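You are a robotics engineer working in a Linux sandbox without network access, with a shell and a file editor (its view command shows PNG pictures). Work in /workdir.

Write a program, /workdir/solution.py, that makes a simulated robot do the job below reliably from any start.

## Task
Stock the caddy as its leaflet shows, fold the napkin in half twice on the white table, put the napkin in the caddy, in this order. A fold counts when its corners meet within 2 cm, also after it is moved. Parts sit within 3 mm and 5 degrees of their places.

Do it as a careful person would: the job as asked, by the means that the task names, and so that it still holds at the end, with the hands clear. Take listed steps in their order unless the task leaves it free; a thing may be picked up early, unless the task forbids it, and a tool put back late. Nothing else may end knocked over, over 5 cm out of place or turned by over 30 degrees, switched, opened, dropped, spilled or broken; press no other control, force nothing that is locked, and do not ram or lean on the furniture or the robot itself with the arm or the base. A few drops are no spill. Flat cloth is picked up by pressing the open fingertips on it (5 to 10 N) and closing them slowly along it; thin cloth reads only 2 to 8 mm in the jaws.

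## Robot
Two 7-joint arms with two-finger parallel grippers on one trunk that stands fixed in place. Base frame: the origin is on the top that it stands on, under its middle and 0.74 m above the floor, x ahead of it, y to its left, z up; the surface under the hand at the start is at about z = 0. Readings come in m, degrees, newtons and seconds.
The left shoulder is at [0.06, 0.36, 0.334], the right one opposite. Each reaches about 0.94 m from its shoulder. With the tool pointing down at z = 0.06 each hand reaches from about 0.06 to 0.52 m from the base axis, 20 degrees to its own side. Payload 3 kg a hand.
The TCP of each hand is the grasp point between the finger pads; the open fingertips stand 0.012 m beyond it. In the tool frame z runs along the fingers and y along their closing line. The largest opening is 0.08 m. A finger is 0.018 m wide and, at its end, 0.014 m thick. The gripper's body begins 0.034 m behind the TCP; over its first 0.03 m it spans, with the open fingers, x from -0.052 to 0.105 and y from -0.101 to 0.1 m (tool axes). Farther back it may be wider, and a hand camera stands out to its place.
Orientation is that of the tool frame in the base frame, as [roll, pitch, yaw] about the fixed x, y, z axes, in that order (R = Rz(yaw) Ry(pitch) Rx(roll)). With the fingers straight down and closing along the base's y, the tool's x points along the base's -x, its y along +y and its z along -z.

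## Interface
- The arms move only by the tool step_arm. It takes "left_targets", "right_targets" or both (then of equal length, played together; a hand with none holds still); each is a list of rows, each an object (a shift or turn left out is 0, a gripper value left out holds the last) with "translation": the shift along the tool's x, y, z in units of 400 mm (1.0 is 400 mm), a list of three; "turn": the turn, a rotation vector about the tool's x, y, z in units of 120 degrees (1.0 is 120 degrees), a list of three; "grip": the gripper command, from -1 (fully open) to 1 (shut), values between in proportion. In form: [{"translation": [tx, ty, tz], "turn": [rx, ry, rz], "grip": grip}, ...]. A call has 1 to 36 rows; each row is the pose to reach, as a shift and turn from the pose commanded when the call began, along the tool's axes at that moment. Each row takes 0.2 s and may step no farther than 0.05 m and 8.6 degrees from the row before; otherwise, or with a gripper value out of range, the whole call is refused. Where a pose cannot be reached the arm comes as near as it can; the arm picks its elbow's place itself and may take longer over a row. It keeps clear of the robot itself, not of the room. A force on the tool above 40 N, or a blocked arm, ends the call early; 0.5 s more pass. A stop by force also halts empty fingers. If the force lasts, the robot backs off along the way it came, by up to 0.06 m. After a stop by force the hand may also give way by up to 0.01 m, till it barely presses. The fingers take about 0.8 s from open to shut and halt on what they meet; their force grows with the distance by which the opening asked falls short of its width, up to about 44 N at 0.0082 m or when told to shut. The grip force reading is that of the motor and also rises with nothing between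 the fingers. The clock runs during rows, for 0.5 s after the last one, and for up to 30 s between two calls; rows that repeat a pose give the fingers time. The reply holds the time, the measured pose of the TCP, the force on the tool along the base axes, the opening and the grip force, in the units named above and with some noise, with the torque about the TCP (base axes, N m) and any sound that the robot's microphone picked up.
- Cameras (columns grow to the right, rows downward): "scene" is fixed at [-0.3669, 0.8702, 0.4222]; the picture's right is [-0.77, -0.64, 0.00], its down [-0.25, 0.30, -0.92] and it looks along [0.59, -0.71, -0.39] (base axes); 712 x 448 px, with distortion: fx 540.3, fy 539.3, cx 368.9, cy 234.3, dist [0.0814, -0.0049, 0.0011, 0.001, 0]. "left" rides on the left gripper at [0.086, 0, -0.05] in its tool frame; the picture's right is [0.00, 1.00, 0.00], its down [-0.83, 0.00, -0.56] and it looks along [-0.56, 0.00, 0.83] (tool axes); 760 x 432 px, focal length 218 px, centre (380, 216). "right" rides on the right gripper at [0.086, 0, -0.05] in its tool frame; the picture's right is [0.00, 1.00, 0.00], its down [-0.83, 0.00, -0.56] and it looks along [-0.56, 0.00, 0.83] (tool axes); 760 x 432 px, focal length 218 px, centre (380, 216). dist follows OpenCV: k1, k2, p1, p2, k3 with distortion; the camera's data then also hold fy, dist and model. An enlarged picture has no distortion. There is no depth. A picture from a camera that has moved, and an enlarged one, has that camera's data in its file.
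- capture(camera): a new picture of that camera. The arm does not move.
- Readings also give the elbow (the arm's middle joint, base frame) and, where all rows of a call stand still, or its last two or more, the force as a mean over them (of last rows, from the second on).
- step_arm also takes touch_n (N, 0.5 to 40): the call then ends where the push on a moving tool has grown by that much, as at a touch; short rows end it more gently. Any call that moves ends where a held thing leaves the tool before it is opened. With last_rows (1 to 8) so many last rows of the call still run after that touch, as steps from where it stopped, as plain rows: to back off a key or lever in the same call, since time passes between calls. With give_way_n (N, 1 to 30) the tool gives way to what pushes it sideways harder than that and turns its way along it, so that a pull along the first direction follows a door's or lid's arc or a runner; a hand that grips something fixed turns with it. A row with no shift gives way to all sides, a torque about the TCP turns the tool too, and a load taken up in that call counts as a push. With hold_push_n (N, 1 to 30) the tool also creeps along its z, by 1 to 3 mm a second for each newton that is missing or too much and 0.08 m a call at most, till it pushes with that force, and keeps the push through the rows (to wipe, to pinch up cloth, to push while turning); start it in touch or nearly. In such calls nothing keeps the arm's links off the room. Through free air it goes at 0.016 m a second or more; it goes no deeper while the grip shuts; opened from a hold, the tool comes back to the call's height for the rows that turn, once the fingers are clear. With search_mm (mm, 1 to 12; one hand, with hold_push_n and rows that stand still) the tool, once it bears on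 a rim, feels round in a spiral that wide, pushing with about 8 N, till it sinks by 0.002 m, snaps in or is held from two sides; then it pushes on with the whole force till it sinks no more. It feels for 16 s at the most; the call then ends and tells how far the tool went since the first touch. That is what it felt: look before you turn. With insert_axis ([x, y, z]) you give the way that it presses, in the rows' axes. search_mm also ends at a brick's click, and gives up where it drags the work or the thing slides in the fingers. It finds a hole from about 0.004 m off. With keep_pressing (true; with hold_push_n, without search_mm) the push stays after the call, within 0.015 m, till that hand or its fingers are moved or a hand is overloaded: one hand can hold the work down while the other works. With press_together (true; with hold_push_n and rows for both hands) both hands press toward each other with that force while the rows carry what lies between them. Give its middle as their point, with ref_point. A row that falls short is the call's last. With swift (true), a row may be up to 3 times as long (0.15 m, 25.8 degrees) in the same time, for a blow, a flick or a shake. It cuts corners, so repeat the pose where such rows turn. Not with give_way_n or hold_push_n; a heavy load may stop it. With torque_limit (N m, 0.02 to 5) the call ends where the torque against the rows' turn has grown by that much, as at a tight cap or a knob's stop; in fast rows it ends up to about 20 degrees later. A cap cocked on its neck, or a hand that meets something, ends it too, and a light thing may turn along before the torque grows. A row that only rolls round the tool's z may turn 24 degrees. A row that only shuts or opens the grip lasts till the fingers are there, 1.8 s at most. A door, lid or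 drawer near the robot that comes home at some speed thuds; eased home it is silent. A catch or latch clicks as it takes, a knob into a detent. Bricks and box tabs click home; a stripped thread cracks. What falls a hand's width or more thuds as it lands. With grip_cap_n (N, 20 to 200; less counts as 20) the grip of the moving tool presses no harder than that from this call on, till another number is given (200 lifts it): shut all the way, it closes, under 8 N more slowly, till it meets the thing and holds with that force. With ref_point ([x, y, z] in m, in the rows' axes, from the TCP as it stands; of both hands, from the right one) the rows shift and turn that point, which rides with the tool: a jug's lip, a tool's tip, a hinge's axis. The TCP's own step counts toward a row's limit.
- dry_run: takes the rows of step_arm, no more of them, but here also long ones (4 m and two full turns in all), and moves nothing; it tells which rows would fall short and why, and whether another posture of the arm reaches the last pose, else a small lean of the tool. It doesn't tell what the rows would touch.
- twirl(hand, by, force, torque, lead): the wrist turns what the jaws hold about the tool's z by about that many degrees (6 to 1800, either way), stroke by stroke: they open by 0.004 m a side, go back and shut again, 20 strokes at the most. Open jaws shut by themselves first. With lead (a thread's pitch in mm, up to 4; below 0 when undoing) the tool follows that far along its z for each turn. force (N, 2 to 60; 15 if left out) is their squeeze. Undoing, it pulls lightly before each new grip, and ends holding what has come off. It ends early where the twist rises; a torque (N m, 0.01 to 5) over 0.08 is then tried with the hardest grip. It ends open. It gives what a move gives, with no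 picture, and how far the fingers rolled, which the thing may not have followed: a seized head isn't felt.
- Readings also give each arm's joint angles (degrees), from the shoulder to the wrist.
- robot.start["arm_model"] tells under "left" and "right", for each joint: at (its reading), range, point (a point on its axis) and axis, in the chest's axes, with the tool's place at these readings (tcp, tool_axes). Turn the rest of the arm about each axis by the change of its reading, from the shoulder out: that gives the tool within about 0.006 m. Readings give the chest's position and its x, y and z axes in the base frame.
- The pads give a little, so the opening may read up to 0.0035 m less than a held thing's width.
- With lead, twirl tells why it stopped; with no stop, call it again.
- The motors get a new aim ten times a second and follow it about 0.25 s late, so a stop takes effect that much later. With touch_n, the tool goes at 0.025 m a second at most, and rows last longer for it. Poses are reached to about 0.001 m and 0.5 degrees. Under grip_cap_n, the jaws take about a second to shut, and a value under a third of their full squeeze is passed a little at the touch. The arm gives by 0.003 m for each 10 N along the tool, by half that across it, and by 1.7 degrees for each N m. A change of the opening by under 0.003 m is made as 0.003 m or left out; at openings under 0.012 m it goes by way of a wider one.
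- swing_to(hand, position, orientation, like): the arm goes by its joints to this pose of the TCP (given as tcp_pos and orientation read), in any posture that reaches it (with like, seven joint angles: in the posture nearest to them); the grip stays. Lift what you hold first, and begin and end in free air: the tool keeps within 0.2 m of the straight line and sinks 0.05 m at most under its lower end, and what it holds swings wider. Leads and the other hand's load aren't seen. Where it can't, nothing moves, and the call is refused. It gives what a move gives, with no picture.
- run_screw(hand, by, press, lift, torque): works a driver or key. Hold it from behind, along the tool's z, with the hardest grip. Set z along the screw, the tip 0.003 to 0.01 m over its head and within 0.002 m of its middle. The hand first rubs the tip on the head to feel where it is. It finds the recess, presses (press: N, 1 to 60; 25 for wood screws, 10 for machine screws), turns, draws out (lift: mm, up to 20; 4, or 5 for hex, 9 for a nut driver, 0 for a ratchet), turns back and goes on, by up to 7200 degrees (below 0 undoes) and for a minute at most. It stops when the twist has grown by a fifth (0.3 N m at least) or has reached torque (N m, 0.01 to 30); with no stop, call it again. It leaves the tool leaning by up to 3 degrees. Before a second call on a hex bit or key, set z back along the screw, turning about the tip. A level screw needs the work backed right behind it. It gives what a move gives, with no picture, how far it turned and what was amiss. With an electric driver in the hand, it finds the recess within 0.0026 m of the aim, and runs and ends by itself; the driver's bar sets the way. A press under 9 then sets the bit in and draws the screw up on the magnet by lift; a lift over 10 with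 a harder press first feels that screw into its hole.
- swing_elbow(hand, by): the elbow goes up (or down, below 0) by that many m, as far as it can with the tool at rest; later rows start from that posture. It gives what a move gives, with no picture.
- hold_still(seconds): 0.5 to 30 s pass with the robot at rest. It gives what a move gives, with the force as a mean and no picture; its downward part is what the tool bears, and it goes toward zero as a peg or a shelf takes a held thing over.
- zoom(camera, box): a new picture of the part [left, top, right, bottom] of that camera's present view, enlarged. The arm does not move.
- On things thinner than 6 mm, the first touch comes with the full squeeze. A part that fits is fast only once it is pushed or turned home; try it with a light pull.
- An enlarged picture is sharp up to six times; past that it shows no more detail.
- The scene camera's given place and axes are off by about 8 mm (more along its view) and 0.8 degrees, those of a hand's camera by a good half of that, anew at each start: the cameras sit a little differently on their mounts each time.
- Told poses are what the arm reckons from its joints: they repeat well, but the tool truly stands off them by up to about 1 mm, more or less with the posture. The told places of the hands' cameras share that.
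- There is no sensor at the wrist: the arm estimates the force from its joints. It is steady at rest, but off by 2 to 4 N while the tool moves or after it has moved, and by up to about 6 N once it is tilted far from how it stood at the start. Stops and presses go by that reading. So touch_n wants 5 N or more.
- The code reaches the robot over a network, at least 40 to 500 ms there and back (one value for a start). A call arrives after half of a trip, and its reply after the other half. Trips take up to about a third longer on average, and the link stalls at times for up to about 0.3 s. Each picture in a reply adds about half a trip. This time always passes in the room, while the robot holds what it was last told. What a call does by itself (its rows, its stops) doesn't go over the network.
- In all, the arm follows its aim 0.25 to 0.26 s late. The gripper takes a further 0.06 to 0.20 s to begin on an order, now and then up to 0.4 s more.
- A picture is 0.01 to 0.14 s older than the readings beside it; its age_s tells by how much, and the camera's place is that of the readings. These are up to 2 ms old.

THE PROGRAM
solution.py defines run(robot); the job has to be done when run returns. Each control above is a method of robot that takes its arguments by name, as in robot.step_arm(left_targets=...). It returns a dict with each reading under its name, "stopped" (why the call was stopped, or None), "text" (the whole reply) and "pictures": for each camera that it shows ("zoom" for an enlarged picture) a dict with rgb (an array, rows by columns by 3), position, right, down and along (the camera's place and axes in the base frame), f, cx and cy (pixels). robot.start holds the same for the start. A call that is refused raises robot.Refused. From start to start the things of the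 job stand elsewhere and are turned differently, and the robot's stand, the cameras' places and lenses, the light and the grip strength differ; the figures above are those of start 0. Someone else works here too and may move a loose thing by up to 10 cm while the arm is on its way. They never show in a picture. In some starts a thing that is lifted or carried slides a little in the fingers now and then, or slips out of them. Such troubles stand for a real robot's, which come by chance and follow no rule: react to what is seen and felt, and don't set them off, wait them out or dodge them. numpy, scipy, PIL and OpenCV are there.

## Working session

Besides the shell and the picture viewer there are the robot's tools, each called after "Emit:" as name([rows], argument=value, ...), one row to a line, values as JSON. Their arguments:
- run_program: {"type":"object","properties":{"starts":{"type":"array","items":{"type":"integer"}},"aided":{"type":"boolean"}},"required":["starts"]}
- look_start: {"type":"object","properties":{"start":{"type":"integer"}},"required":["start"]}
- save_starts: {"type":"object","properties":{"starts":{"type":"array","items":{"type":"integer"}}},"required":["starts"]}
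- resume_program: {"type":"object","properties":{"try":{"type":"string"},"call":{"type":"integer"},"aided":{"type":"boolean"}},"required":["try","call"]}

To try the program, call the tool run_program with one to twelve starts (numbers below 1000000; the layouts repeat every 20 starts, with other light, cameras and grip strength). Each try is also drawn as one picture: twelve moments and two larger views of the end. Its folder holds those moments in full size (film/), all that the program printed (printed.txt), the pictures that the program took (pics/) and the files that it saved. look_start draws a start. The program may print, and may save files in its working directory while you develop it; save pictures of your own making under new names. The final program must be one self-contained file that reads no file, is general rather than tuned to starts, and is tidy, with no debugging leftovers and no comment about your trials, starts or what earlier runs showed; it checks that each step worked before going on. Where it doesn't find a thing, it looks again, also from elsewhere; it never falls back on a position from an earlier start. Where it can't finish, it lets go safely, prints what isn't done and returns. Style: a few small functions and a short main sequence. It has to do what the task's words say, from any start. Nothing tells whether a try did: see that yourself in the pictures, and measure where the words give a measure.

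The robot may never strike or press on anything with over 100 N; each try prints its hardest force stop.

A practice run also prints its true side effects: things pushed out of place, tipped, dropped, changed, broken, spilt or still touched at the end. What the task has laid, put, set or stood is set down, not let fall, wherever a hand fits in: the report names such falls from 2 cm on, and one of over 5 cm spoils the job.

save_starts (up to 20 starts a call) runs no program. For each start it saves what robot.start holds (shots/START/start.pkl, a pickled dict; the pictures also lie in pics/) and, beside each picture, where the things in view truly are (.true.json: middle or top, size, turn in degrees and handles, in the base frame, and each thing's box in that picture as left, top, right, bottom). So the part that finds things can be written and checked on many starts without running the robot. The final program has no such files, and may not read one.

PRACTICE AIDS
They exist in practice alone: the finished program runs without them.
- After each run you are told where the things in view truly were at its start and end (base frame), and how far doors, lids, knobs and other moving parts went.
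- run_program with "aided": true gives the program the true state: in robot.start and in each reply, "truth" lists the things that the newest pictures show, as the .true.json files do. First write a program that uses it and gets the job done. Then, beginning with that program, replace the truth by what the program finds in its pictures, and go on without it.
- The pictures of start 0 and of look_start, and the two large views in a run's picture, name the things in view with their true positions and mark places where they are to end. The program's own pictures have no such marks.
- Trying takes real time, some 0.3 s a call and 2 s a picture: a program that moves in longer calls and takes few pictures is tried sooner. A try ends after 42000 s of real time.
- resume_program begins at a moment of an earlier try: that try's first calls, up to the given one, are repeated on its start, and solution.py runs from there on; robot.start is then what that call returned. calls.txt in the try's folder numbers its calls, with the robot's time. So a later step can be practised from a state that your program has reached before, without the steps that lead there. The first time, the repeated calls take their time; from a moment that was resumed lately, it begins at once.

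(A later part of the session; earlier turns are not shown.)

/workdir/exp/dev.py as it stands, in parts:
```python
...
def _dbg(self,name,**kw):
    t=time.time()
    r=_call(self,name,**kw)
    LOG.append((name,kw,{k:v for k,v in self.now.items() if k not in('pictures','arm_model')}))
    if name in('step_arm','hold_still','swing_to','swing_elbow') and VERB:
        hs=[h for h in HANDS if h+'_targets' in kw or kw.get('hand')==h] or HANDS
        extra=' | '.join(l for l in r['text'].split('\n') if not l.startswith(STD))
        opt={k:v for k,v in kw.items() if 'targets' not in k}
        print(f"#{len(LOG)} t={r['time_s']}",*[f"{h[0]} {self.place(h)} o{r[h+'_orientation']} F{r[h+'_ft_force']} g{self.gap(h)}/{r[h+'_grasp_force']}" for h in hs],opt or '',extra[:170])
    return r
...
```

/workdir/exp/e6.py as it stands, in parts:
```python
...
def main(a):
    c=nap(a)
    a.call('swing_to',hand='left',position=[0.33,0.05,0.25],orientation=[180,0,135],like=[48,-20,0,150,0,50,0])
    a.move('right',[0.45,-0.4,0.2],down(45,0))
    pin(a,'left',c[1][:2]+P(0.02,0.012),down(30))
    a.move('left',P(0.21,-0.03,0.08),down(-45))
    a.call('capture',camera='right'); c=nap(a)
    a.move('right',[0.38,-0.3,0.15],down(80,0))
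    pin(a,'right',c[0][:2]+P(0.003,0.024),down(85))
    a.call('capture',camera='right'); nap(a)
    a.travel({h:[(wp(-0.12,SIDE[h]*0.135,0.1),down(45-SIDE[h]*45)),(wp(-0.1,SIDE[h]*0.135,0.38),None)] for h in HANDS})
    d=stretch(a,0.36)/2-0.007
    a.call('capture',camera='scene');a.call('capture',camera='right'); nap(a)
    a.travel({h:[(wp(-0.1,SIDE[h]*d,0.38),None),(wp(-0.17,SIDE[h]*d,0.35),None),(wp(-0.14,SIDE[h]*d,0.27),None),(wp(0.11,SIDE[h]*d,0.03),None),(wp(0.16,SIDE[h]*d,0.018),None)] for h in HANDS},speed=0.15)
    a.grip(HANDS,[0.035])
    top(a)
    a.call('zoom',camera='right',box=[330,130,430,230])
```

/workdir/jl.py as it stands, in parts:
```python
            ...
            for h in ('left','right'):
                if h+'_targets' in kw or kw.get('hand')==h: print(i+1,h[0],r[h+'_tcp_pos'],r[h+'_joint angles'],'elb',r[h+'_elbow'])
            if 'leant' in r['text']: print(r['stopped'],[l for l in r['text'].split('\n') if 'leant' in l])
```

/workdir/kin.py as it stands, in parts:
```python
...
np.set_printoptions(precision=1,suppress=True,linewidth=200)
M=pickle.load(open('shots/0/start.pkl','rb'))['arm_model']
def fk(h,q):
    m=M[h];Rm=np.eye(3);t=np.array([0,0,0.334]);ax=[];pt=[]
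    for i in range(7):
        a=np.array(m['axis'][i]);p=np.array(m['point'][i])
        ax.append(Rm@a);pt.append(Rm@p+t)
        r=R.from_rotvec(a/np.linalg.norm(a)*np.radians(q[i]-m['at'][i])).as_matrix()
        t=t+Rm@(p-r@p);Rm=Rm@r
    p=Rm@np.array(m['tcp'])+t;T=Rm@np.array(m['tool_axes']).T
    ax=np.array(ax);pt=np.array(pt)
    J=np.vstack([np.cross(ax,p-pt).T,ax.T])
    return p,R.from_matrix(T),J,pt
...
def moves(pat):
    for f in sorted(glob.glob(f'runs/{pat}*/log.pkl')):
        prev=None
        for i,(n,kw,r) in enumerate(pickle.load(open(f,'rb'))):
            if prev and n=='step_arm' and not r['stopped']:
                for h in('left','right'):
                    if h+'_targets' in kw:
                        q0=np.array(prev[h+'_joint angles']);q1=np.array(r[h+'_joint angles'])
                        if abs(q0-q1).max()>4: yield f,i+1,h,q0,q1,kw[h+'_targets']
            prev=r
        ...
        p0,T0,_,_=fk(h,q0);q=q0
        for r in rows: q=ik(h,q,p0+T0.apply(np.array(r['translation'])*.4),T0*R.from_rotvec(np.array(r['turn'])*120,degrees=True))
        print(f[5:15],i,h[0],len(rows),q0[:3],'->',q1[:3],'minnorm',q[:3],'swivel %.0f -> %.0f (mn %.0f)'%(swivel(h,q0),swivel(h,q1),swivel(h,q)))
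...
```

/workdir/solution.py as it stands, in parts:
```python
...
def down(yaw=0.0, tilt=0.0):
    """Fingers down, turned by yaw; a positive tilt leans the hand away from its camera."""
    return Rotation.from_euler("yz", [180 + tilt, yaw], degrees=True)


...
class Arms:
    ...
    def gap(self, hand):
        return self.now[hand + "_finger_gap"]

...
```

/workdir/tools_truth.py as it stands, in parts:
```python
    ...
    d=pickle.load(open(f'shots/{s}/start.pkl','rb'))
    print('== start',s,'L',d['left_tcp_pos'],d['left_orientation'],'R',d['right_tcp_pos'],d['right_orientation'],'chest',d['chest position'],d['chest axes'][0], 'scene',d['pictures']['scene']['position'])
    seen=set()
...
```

View /workdir/view/m.jpg

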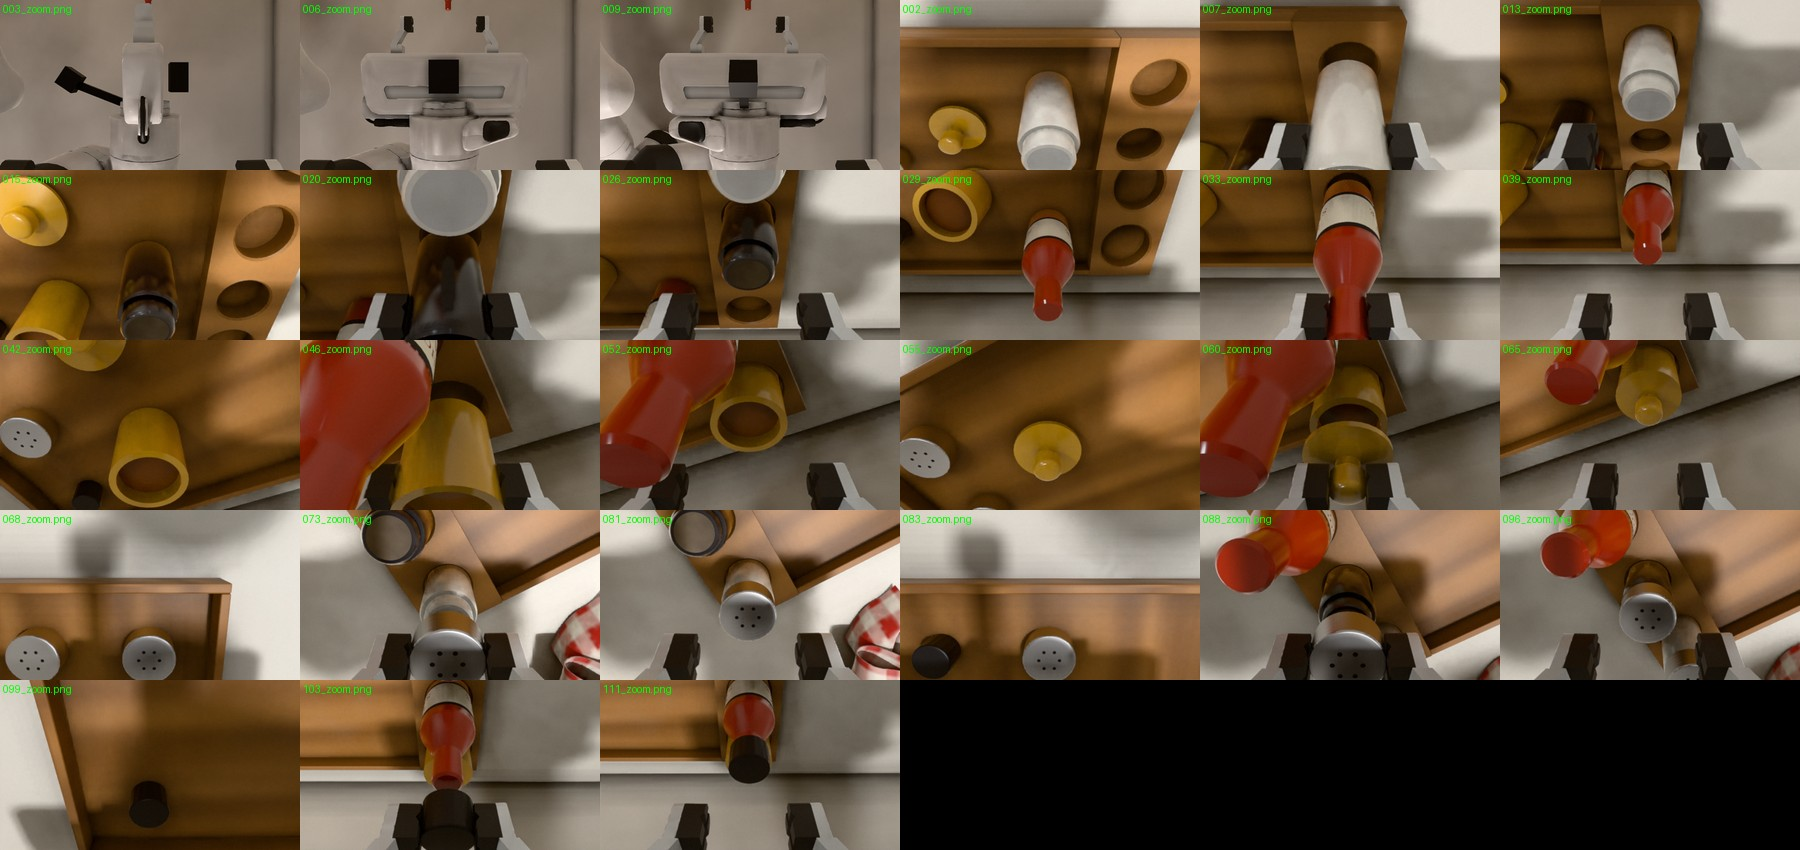

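View /workdir/view/m1.jpg

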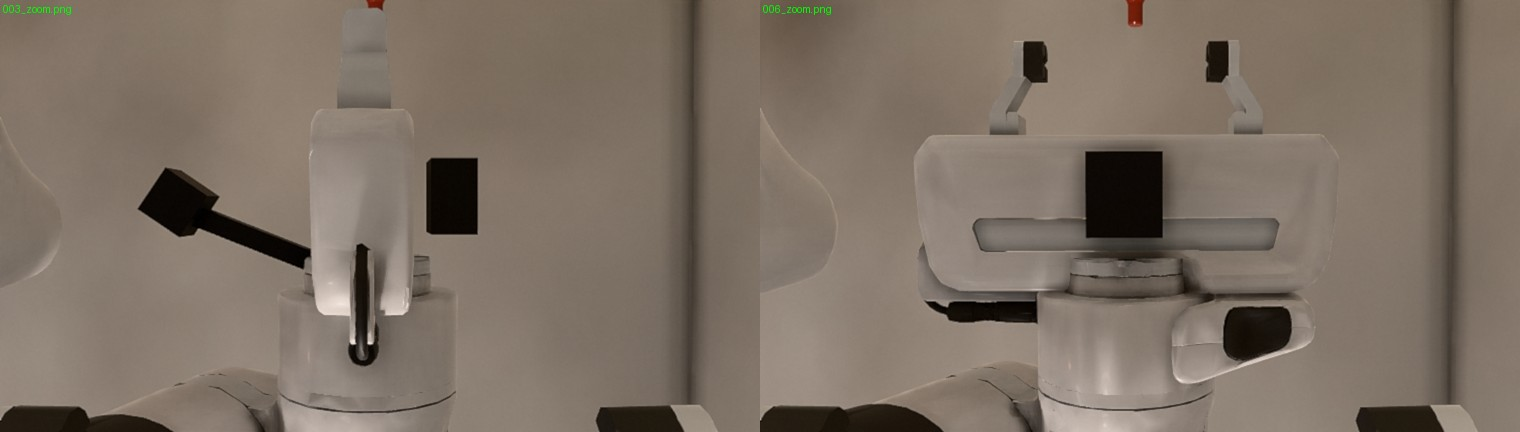

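```bash
cd /workdir
cat > src/10_motion.py <<'E'
"""Stocks the table caddy as its leaflet shows, folds the napkin in half twice and lays it in the caddy."""
from collections import namedtuple
from itertools import combinations, product

import cv2
import numpy as np
from scipy import ndimage
from scipy.optimize import least_squares
from scipy.spatial.transform import Rotation

SIDE = {"left": 1, "right": -1}
UP = np.array([0.0, 0.0, 1.0])
WIDEST = 0.08
FLIP = Rotation.from_euler("y", 180, degrees=True)


class Trouble(Exception):
    """A step did not work."""


def at(spot, z):
    return np.array([spot[0], spot[1], z], float)


def towards(degrees):
    angle = np.radians(degrees)
    return np.stack([np.cos(angle), np.sin(angle)], -1)


def heading(vector):
    return np.degrees(np.arctan2(vector[1], vector[0]))


def length(vector):
    return np.linalg.norm(vector, axis=-1)


def wrapped(degrees, middle=0.0, period=360.0):
    return (degrees - middle + period / 2) % period - period / 2 + middle


# ---------------------------------------------------------------- arms

class Pose(namedtuple("Pose", "x y z yaw tilt lean", defaults=(0.0, 0.0))):
    """Fingers down. Yaw 0 has the camera on the robot's side, tilt raises the camera, lean tips the hand sideways."""

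    @property
    def place(self):
        return np.array(self[:3])

    @property
    def spot(self):
        return np.array(self[:2])

    @property
    def turn(self):
        return Rotation.from_euler("xyz", [self.lean, self.tilt, self.yaw], degrees=True) * FLIP

    def height(self, z):
        return self._replace(z=z)

    def shifted(self, across=(0.0, 0.0), up=0.0):
        return self._replace(x=self.x + across[0], y=self.y + across[1], z=self.z + up)


class Linkage:
    """One arm's kinematics, to tell beforehand what posture a move leads to."""

    def __init__(self, hand, start):
        self.side = SIDE[hand]
        self.model = {key: np.array(value) for key, value in start["arm_model"][hand].items()}
        self.chest = np.array(start["chest position"]), np.array(start["chest axes"]).T
        self.shoulder = (self.chest[0] + self.chest[1] @ self.model["point"][0])[:2]

    def forward(self, joints):
        model, (shift, turn), axes, points = self.model, self.chest, [], []
        spins = Rotation.from_rotvec(model["axis"] * (joints - model["at"])[:, None], degrees=True).as_matrix()
        for axis, point, spin in zip(model["axis"], model["point"], spins):
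            axes.append(turn @ axis)
            points.append(turn @ point + shift)
            shift, turn = shift + turn @ (point - spin @ point), turn @ spin
        return turn @ model["tcp"] + shift, turn @ model["tool_axes"].T, np.array(axes), np.array(points)

    def solve(self, joints, pose, rounds=3):
        joints, place, turn = np.array(joints, float), pose.place, pose.turn.as_matrix()
        for _ in range(rounds):
            tcp, tool, axes, points = self.forward(joints)
            miss = np.r_[place - tcp, Rotation.from_matrix(turn @ tool.T).as_rotvec()]
            slope = np.vstack([np.cross(axes, tcp - points).T, axes.T])
            step = np.degrees(slope.T @ np.linalg.solve(slope @ slope.T + 1e-5 * np.eye(6), miss))
            joints += step / max(1.0, np.abs(step).max() / 20)
        return joints

    def middle_yaw(self, spot):
        return heading(spot - self.shoulder) + self.side * self.model["range"][6].mean()

    def unwound(self, pose):
        """The same pose with its yaw counted the way round that the wrist can turn."""
        return pose._replace(yaw=wrapped(pose.yaw, self.middle_yaw(pose.spot)))

    def easy_posture(self, pose):
        """Joint angles for a pose with the elbow straight up."""
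        pose, bearing = self.unwound(pose), heading(pose.spot - self.shoulder)
        joints = np.array([-self.side * bearing, 10, 0, 120, 0, 50, self.side * (pose.yaw - bearing)])
        for _ in range(4):
            joints[0], joints[2] = joints[0] + joints[2] / 2, joints[2] / 2
            joints = self.solve(joints, pose, 5)
        return joints

    def follows(self, joints, poses):
        """Whether the arm gets through the poses with its joints off their ends and its elbow tucked in."""
        low, high = self.model["range"].T
        for pose in poses:
            joints = self.solve(joints, pose)
            tcp, _, _, points = self.forward(joints)
            if (length(tcp - pose.place) > 0.003 or (joints < low + 2).any() or (joints > high - 2).any()
                    or self.side * (points[3][1] - self.shoulder[1]) > 0.17):
                return False
        return True


def between(routes, speed=0.2):
    """Cuts routes of equally many poses, one for each hand, into rows."""
    routes = np.array(routes, float)
    rows = []
    for first, last in zip(routes.swapaxes(0, 1), routes.swapaxes(0, 1)[1:]):
        step = last - first
        count = int(max(length(step[:, :3]).max() / (0.2 * speed), length(step[:, 3:]).max() / 7.5)) + 1
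        rows += [first + step * (row + 1) / count for row in range(count)]
    return [[Pose(*pose) for pose in track] for track in np.swapaxes(rows, 0, 1)]


class Arms:
    """The robot's controls in base coordinates, with its newest readings."""

    def __init__(self, robot):
        self.robot = robot
        self.now = dict(robot.start)
        self.links = {hand: Linkage(hand, robot.start) for hand in SIDE}
        self.mount = {hand: np.zeros(6) for hand in SIDE}

    def call(self, name, **arguments):
        try:
            reply = getattr(self.robot, name)(**arguments)
        except self.robot.Refused as refusal:
            raise Trouble(f"{name} was refused: {refusal}") from None
        self.now.update(reply)
        return reply

    def pose(self, hand):
        turn = Rotation.from_euler("xyz", self.now[hand + "_orientation"], degrees=True)
        lean, tilt, yaw = (turn * FLIP).as_euler("xyz", degrees=True)
        return self.links[hand].unwound(Pose(*self.now[hand + "_tcp_pos"], yaw, tilt, lean))

    def gap(self, hand):
        return self.now[hand + "_finger_gap"]

    def rows(self, hand, poses, gaps):
        here = self.pose(hand)
        back = here.turn.inv()
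        rows = [{"translation": (back.apply(pose.place - here.place) / 0.4).tolist(),
                 "turn": ((back * pose.turn).as_rotvec(degrees=True) / 120).tolist()} for pose in poses]
        for row, gap in zip(rows, gaps):
            row["grip"] = float(np.clip(1 - 2 * gap / WIDEST, -1, 1))
        return rows

    def travel(self, routes, speed=0.2, gap=None, **options):
        """Takes the hands together through their poses on straight lines."""
        lines = [[self.pose(hand), *map(self.links[hand].unwound, route)] for hand, route in routes.items()]
        tracks = dict(zip(routes, between(lines, speed)))
        for hand, track in tracks.items():
            if not self.links[hand].follows(self.now[hand + "_joint angles"], track):
                raise Trouble(f"the {hand} arm cannot make a move safely")
        for first in range(0, len(track), 36):
            reply = self.call("step_arm", **options, **{
                hand + "_targets": self.rows(hand, track[first:first + 36], [] if gap is None else [gap])
                for hand, track in tracks.items()})
            if "out of reach" in reply["text"] or reply["stopped"] and "touch_n" not in options:
                raise Trouble(f"a move ended early: {reply['stopped'] or 'out of reach'}")
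            if reply["stopped"]:
                break
        return reply

    def move(self, hand, *route, **options):
        return self.travel({hand: route}, **options)

    def swing(self, hand, pose):
        """Goes through free air by the joints, which also brings the elbow back up."""
        self.call("swing_to", hand=hand, position=pose.place.tolist(),
                  orientation=pose.turn.as_euler("xyz", degrees=True).tolist(),
                  like=self.links[hand].easy_posture(pose).tolist())
        if length(self.pose(hand).place - pose.place) > 0.01:
            raise Trouble(f"the {hand} arm did not get where it was sent")

    def grip(self, hands, gaps, **options):
        targets = {hand + "_targets": self.rows(hand, [self.pose(hand)] * len(gaps), gaps) for hand in hands}
        return self.call("step_arm", **targets, **options)
E
cat > off.py <<'E'
import glob,pickle,json,sys,time
for f in sorted(glob.glob('src/[0-8]*.py')): exec(compile(open(f).read(),f,'exec'))
np.set_printoptions(precision=2,suppress=True,linewidth=200)
START=pickle.load(open('shots/0/start.pkl','rb'))
LK={h:Linkage(h,START) for h in SIDE}
def loadpic(f):
    from PIL import Image
    p={k:(np.array(v) if isinstance(v,list) else v) for k,v in json.load(open(f[:-4]+'.json')).items()}
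    p['rgb']=np.array(Image.open(f).convert('RGB'));return p
E
python3 - <<'E'
from off import *
np.set_printoptions(precision=0)
L=LK['right']
for xy in [(.254,-.447),(.254,-.52),(.254,-.593),(.328,-.48)]:
  for yaw,tilt in [(-90,0),(-60,15),(-60,25),(-25,10),(-25,15),(-25,20),(0,18),(20,25)]:
    o=[]
    for z in (.022,.1,.16):
        p=Pose(*xy,z,yaw,tilt);q=L.easy_posture(p);o+=[q if z<.03 else q[3].round(),L.follows(q,[p])]
    print(xy,yaw,tilt,*o)
t=time.time();L.follows(q,[p]*30);print(time.time()-t)
E
```

```text
(0.254, -0.447) -90 0 [-24.  14.  -0. 183.   0. -17.  66.] False 189.0 False 189.0 False
(0.254, -0.447) -60 15 [-17.  10.   1. 173.  52.  13.  -8.] False 181.0 False 180.0 False
(0.254, -0.447) -60 25 [-25.  10.   0. 170.  35.  25.  -0.] True 174.0 False 174.0 False
(0.254, -0.447) -25 10 [-25.   9.   1. 179.   1.   2.  -0.] False 183.0 False 182.0 False
(0.254, -0.447) -25 15 [-24.   9.   0. 176.   1.  10.  -0.] False 179.0 False 178.0 False
(0.254, -0.447) -25 20 [-24.   9.   0. 173.   1.  18.  -0.] False 176.0 False 175.0 False
(0.254, -0.447) 0 18 [-28.   9.  -0. 173. -32.  16.   4.] False 178.0 False 177.0 False
(0.254, -0.447) 20 25 [-23.  10.   0. 170. -43.  25.   0.] True 175.0 False 175.0 False
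(0.254, -0.52) -90 0 [-40.  14.  -0. 177.  -0. -11.  50.] False 182.0 False 182.0 False
(0.254, -0.52) -60 15 [-38.  11.   1. 169.  22.  15.   1.] True 173.0 False 172.0 False
(0.254, -0.52) -60 25 [-41.  13.   0. 164.  17.  29.   3.] True 166.0 True 166.0 True
(0.254, -0.52) -25 10 [-41.  11.  -3. 172. -22.   7.   3.] True 176.0 False 175.0 False
(0.254, -0.52) -25 15 [-40.  11.  -1. 169. -16.  15.  -0.] True 173.0 False 172.0 True
(0.254, -0.52) -25 20 [-39.  11.  -0. 167. -13.  22.  -2.] True 169.0 True 169.0 True
(0.254, -0.52) 0 18 [-41.  11.  -1. 167. -39.  19.  -3.] True 172.0 False 172.0 True
(0.254, -0.52) 20 25 [-37.  12.  -0. 165. -52.  27.  -6.] True 171.0 True 171.0 True
(0.254, -0.593) -90 0 [-50.  15.  -0. 169.  -0.  -4.  40.] True 173.0 False 173.0 False
(0.254, -0.593) -60 15 [-50.  14.   0. 161.   7.  20.   3.] True 164.0 True 163.0 True
(0.254, -0.593) -60 25 [-51.  17.   0. 154.   7.  34.   3.] True 157.0 True 156.0 True
(0.254, -0.593) -25 10 [-50.  14.  -2. 164. -20.  12.  -8.] True 167.0 True 167.0 True
(0.254, -0.593) -25 15 [-50.  14.  -1. 161. -19.  19.  -7.] True 164.0 True 164.0 True
(0.254, -0.593) -25 20 [-49.  15.  -1. 158. -18.  26.  -7.] True 161.0 True 160.0 True
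(0.254, -0.593) 0 18 [-49.  14.  -1. 160. -39.  22. -12.] True 164.0 True 164.0 True
(0.254, -0.593) 20 25 [-46.  15.  -1. 158. -55.  28. -13.] True 164.0 True 164.0 True
(0.328, -0.48) -90 0 [-24.  15.  -0. 171.  -0.  -5.  66.] True 175.0 False 175.0 False
(0.328, -0.48) -60 15 [-24.  13.   1. 163.  29.  18.   8.] True 166.0 True 166.0 True
(0.328, -0.48) -60 25 [-27.  15.   0. 157.  26.  31.   8.] True 160.0 True 160.0 True
(0.328, -0.48) -25 10 [-24.  13.   0. 166.   1.  11.   0.] True 169.0 True 168.0 True
(0.328, -0.48) -25 15 [-24.  13.   0. 163.   1.  19.   0.] True 165.0 True 164.0 True
(0.328, -0.48) -25 20 [-24.  14.   0. 159.   1.  26.   0.] True 162.0 True 161.0 True
(0.328, -0.48) 0 18 [-23.  14.  -1. 161. -19.  23.  -6.] True 164.0 True 163.0 True
(0.328, -0.48) 20 25 [-21.  15.  -0. 158. -33.  31.  -9.] True 161.0 True 161.0 True
0.017388105392456055
```

```bash
cd /workdir && ls && ls src exp runs && cat src/10_motion.py
```

```text
__pycache__
build.sh
exp
jl.py
kin.py
mont.py
off.py
pics
pr.sh
runs
sh.sh
shots
solution.py
src
start0
tools_truth.py
view
exp:
cl.py
dev.py
e2.py
e3.py
e5.py
e6.py
e7.py

runs:
002_start4
003_start4
003_start6
004_start6
005_start0
005_start1
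005_start2
005_start3
005_start4
005_start5
006_start6
007_start1
007_start2
007_start4

src:
10_motion.py
"""Stocks the table caddy as its leaflet shows, folds the napkin in half twice and lays it in the caddy."""
from collections import namedtuple
from itertools import combinations, product

import cv2
import numpy as np
from scipy import ndimage
from scipy.optimize import least_squares
from scipy.spatial.transform import Rotation

SIDE = {"left": 1, "right": -1}
UP = np.array([0.0, 0.0, 1.0])
WIDEST = 0.08
FLIP = Rotation.from_euler("y", 180, degrees=True)


class Trouble(Exception):
    """A step did not work."""


def at(spot, z):
    return np.array([spot[0], spot[1], z], float)


def towards(degrees):
    angle = np.radians(degrees)
    return np.stack([np.cos(angle), np.sin(angle)], -1)


def heading(vector):
    return np.degrees(np.arctan2(vector[1], vector[0]))


def length(vector):
    return np.linalg.norm(vector, axis=-1)


def wrapped(degrees, middle=0.0, period=360.0):
    return (degrees - middle + period / 2) % period - period / 2 + middle


# ---------------------------------------------------------------- arms

class Pose(namedtuple("Pose", "x y z yaw tilt lean", defaults=(0.0, 0.0))):
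    """Fingers down. Yaw 0 has the camera on the robot's side, tilt raises the camera, lean tips the hand sideways."""

    @property
    def place(self):
        return np.array(self[:3])

    @property
    def spot(self):
        return np.array(self[:2])

    @property
    def turn(self):
        return Rotation.from_euler("xyz", [self.lean, self.tilt, self.yaw], degrees=True) * FLIP

    def height(self, z):
        return self._replace(z=z)

    def shifted(self, across=(0.0, 0.0), up=0.0):
        return self._replace(x=self.x + across[0], y=self.y + across[1], z=self.z + up)


class Linkage:
    """One arm's kinematics, to tell beforehand what posture a move leads to."""

    def __init__(self, hand, start):
        self.side = SIDE[hand]
        self.model = {key: np.array(value) for key, value in start["arm_model"][hand].items()}
        self.chest = np.array(start["chest position"]), np.array(start["chest axes"]).T
        self.shoulder = (self.chest[0] + self.chest[1] @ self.model["point"][0])[:2]

    def forward(self, joints):
        model, (shift, turn), axes, points = self.model, self.chest, [], []
        spins = Rotation.from_rotvec(model["axis"] * (joints - model["at"])[:, None], degrees=True).as_matrix()
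        for axis, point, spin in zip(model["axis"], model["point"], spins):
            axes.append(turn @ axis)
            points.append(turn @ point + shift)
            shift, turn = shift + turn @ (point - spin @ point), turn @ spin
        return turn @ model["tcp"] + shift, turn @ model["tool_axes"].T, np.array(axes), np.array(points)

    def solve(self, joints, pose, rounds=3):
        joints, place, turn = np.array(joints, float), pose.place, pose.turn.as_matrix()
        for _ in range(rounds):
            tcp, tool, axes, points = self.forward(joints)
            miss = np.r_[place - tcp, Rotation.from_matrix(turn @ tool.T).as_rotvec()]
            slope = np.vstack([np.cross(axes, tcp - points).T, axes.T])
            step = np.degrees(slope.T @ np.linalg.solve(slope @ slope.T + 1e-5 * np.eye(6), miss))
            joints += step / max(1.0, np.abs(step).max() / 20)
        return joints

    def middle_yaw(self, spot):
        return heading(spot - self.shoulder) + self.side * self.model["range"][6].mean()

    def unwound(self, pose):
        """The same pose with its yaw counted the way round that the wrist can turn."""
        return pose._replace(yaw=wrapped(pose.yaw, self.middle_yaw(pose.spot)))

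    def easy_posture(self, pose):
        """Joint angles for a pose with the elbow straight up."""
        pose, bearing = self.unwound(pose), heading(pose.spot - self.shoulder)
        joints = np.array([-self.side * bearing, 10, 0, 120, 0, 50, self.side * (pose.yaw - bearing)])
        for _ in range(4):
            joints[0], joints[2] = joints[0] + joints[2] / 2, joints[2] / 2
            joints = self.solve(joints, pose, 5)
        return joints

    def follows(self, joints, poses):
        """Whether the arm gets through the poses with its joints off their ends and its elbow tucked in."""
        low, high = self.model["range"].T
        for pose in poses:
            joints = self.solve(joints, pose)
            tcp, _, _, points = self.forward(joints)
            if (length(tcp - pose.place) > 0.003 or (joints < low + 2).any() or (joints > high - 2).any()
                    or self.side * (points[3][1] - self.shoulder[1]) > 0.17):
                return False
        return True


def between(routes, speed=0.2):
    """Cuts routes of equally many poses, one for each hand, into rows."""
    routes = np.array(routes, float)
    rows = []
    for first, last in zip(routes.swapaxes(0, 1), routes.swapaxes(0, 1)[1:]):
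        step = last - first
        count = int(max(length(step[:, :3]).max() / (0.2 * speed), length(step[:, 3:]).max() / 7.5)) + 1
        rows += [first + step * (row + 1) / count for row in range(count)]
    return [[Pose(*pose) for pose in track] for track in np.swapaxes(rows, 0, 1)]


class Arms:
    """The robot's controls in base coordinates, with its newest readings."""

    def __init__(self, robot):
        self.robot = robot
        self.now = dict(robot.start)
        self.links = {hand: Linkage(hand, robot.start) for hand in SIDE}
        self.mount = {hand: np.zeros(6) for hand in SIDE}

    def call(self, name, **arguments):
        try:
            reply = getattr(self.robot, name)(**arguments)
        except self.robot.Refused as refusal:
            raise Trouble(f"{name} was refused: {refusal}") from None
        self.now.update(reply)
        return reply

    def pose(self, hand):
        turn = Rotation.from_euler("xyz", self.now[hand + "_orientation"], degrees=True)
        lean, tilt, yaw = (turn * FLIP).as_euler("xyz", degrees=True)
        return self.links[hand].unwound(Pose(*self.now[hand + "_tcp_pos"], yaw, tilt, lean))

    def gap(self, hand):
        return self.now[hand + "_finger_gap"]

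    def rows(self, hand, poses, gaps):
        here = self.pose(hand)
        back = here.turn.inv()
        rows = [{"translation": (back.apply(pose.place - here.place) / 0.4).tolist(),
                 "turn": ((back * pose.turn).as_rotvec(degrees=True) / 120).tolist()} for pose in poses]
        for row, gap in zip(rows, gaps):
            row["grip"] = float(np.clip(1 - 2 * gap / WIDEST, -1, 1))
        return rows

    def travel(self, routes, speed=0.2, gap=None, **options):
        """Takes the hands together through their poses on straight lines."""
        lines = [[self.pose(hand), *map(self.links[hand].unwound, route)] for hand, route in routes.items()]
        tracks = dict(zip(routes, between(lines, speed)))
        for hand, track in tracks.items():
            if not self.links[hand].follows(self.now[hand + "_joint angles"], track):
                raise Trouble(f"the {hand} arm cannot make a move safely")
        for first in range(0, len(track), 36):
            reply = self.call("step_arm", **options, **{
                hand + "_targets": self.rows(hand, track[first:first + 36], [] if gap is None else [gap])
                for hand, track in tracks.items()})
            if "out of reach" in reply["text"] or reply["stopped"] and "touch_n" not in options:
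                raise Trouble(f"a move ended early: {reply['stopped'] or 'out of reach'}")
            if reply["stopped"]:
                break
        return reply

    def move(self, hand, *route, **options):
        return self.travel({hand: route}, **options)

    def swing(self, hand, pose):
        """Goes through free air by the joints, which also brings the elbow back up."""
        self.call("swing_to", hand=hand, position=pose.place.tolist(),
                  orientation=pose.turn.as_euler("xyz", degrees=True).tolist(),
                  like=self.links[hand].easy_posture(pose).tolist())
        if length(self.pose(hand).place - pose.place) > 0.01:
            raise Trouble(f"the {hand} arm did not get where it was sent")

    def grip(self, hands, gaps, **options):
        targets = {hand + "_targets": self.rows(hand, [self.pose(hand)] * len(gaps), gaps) for hand in hands}
        return self.call("step_arm", **targets, **options)
```

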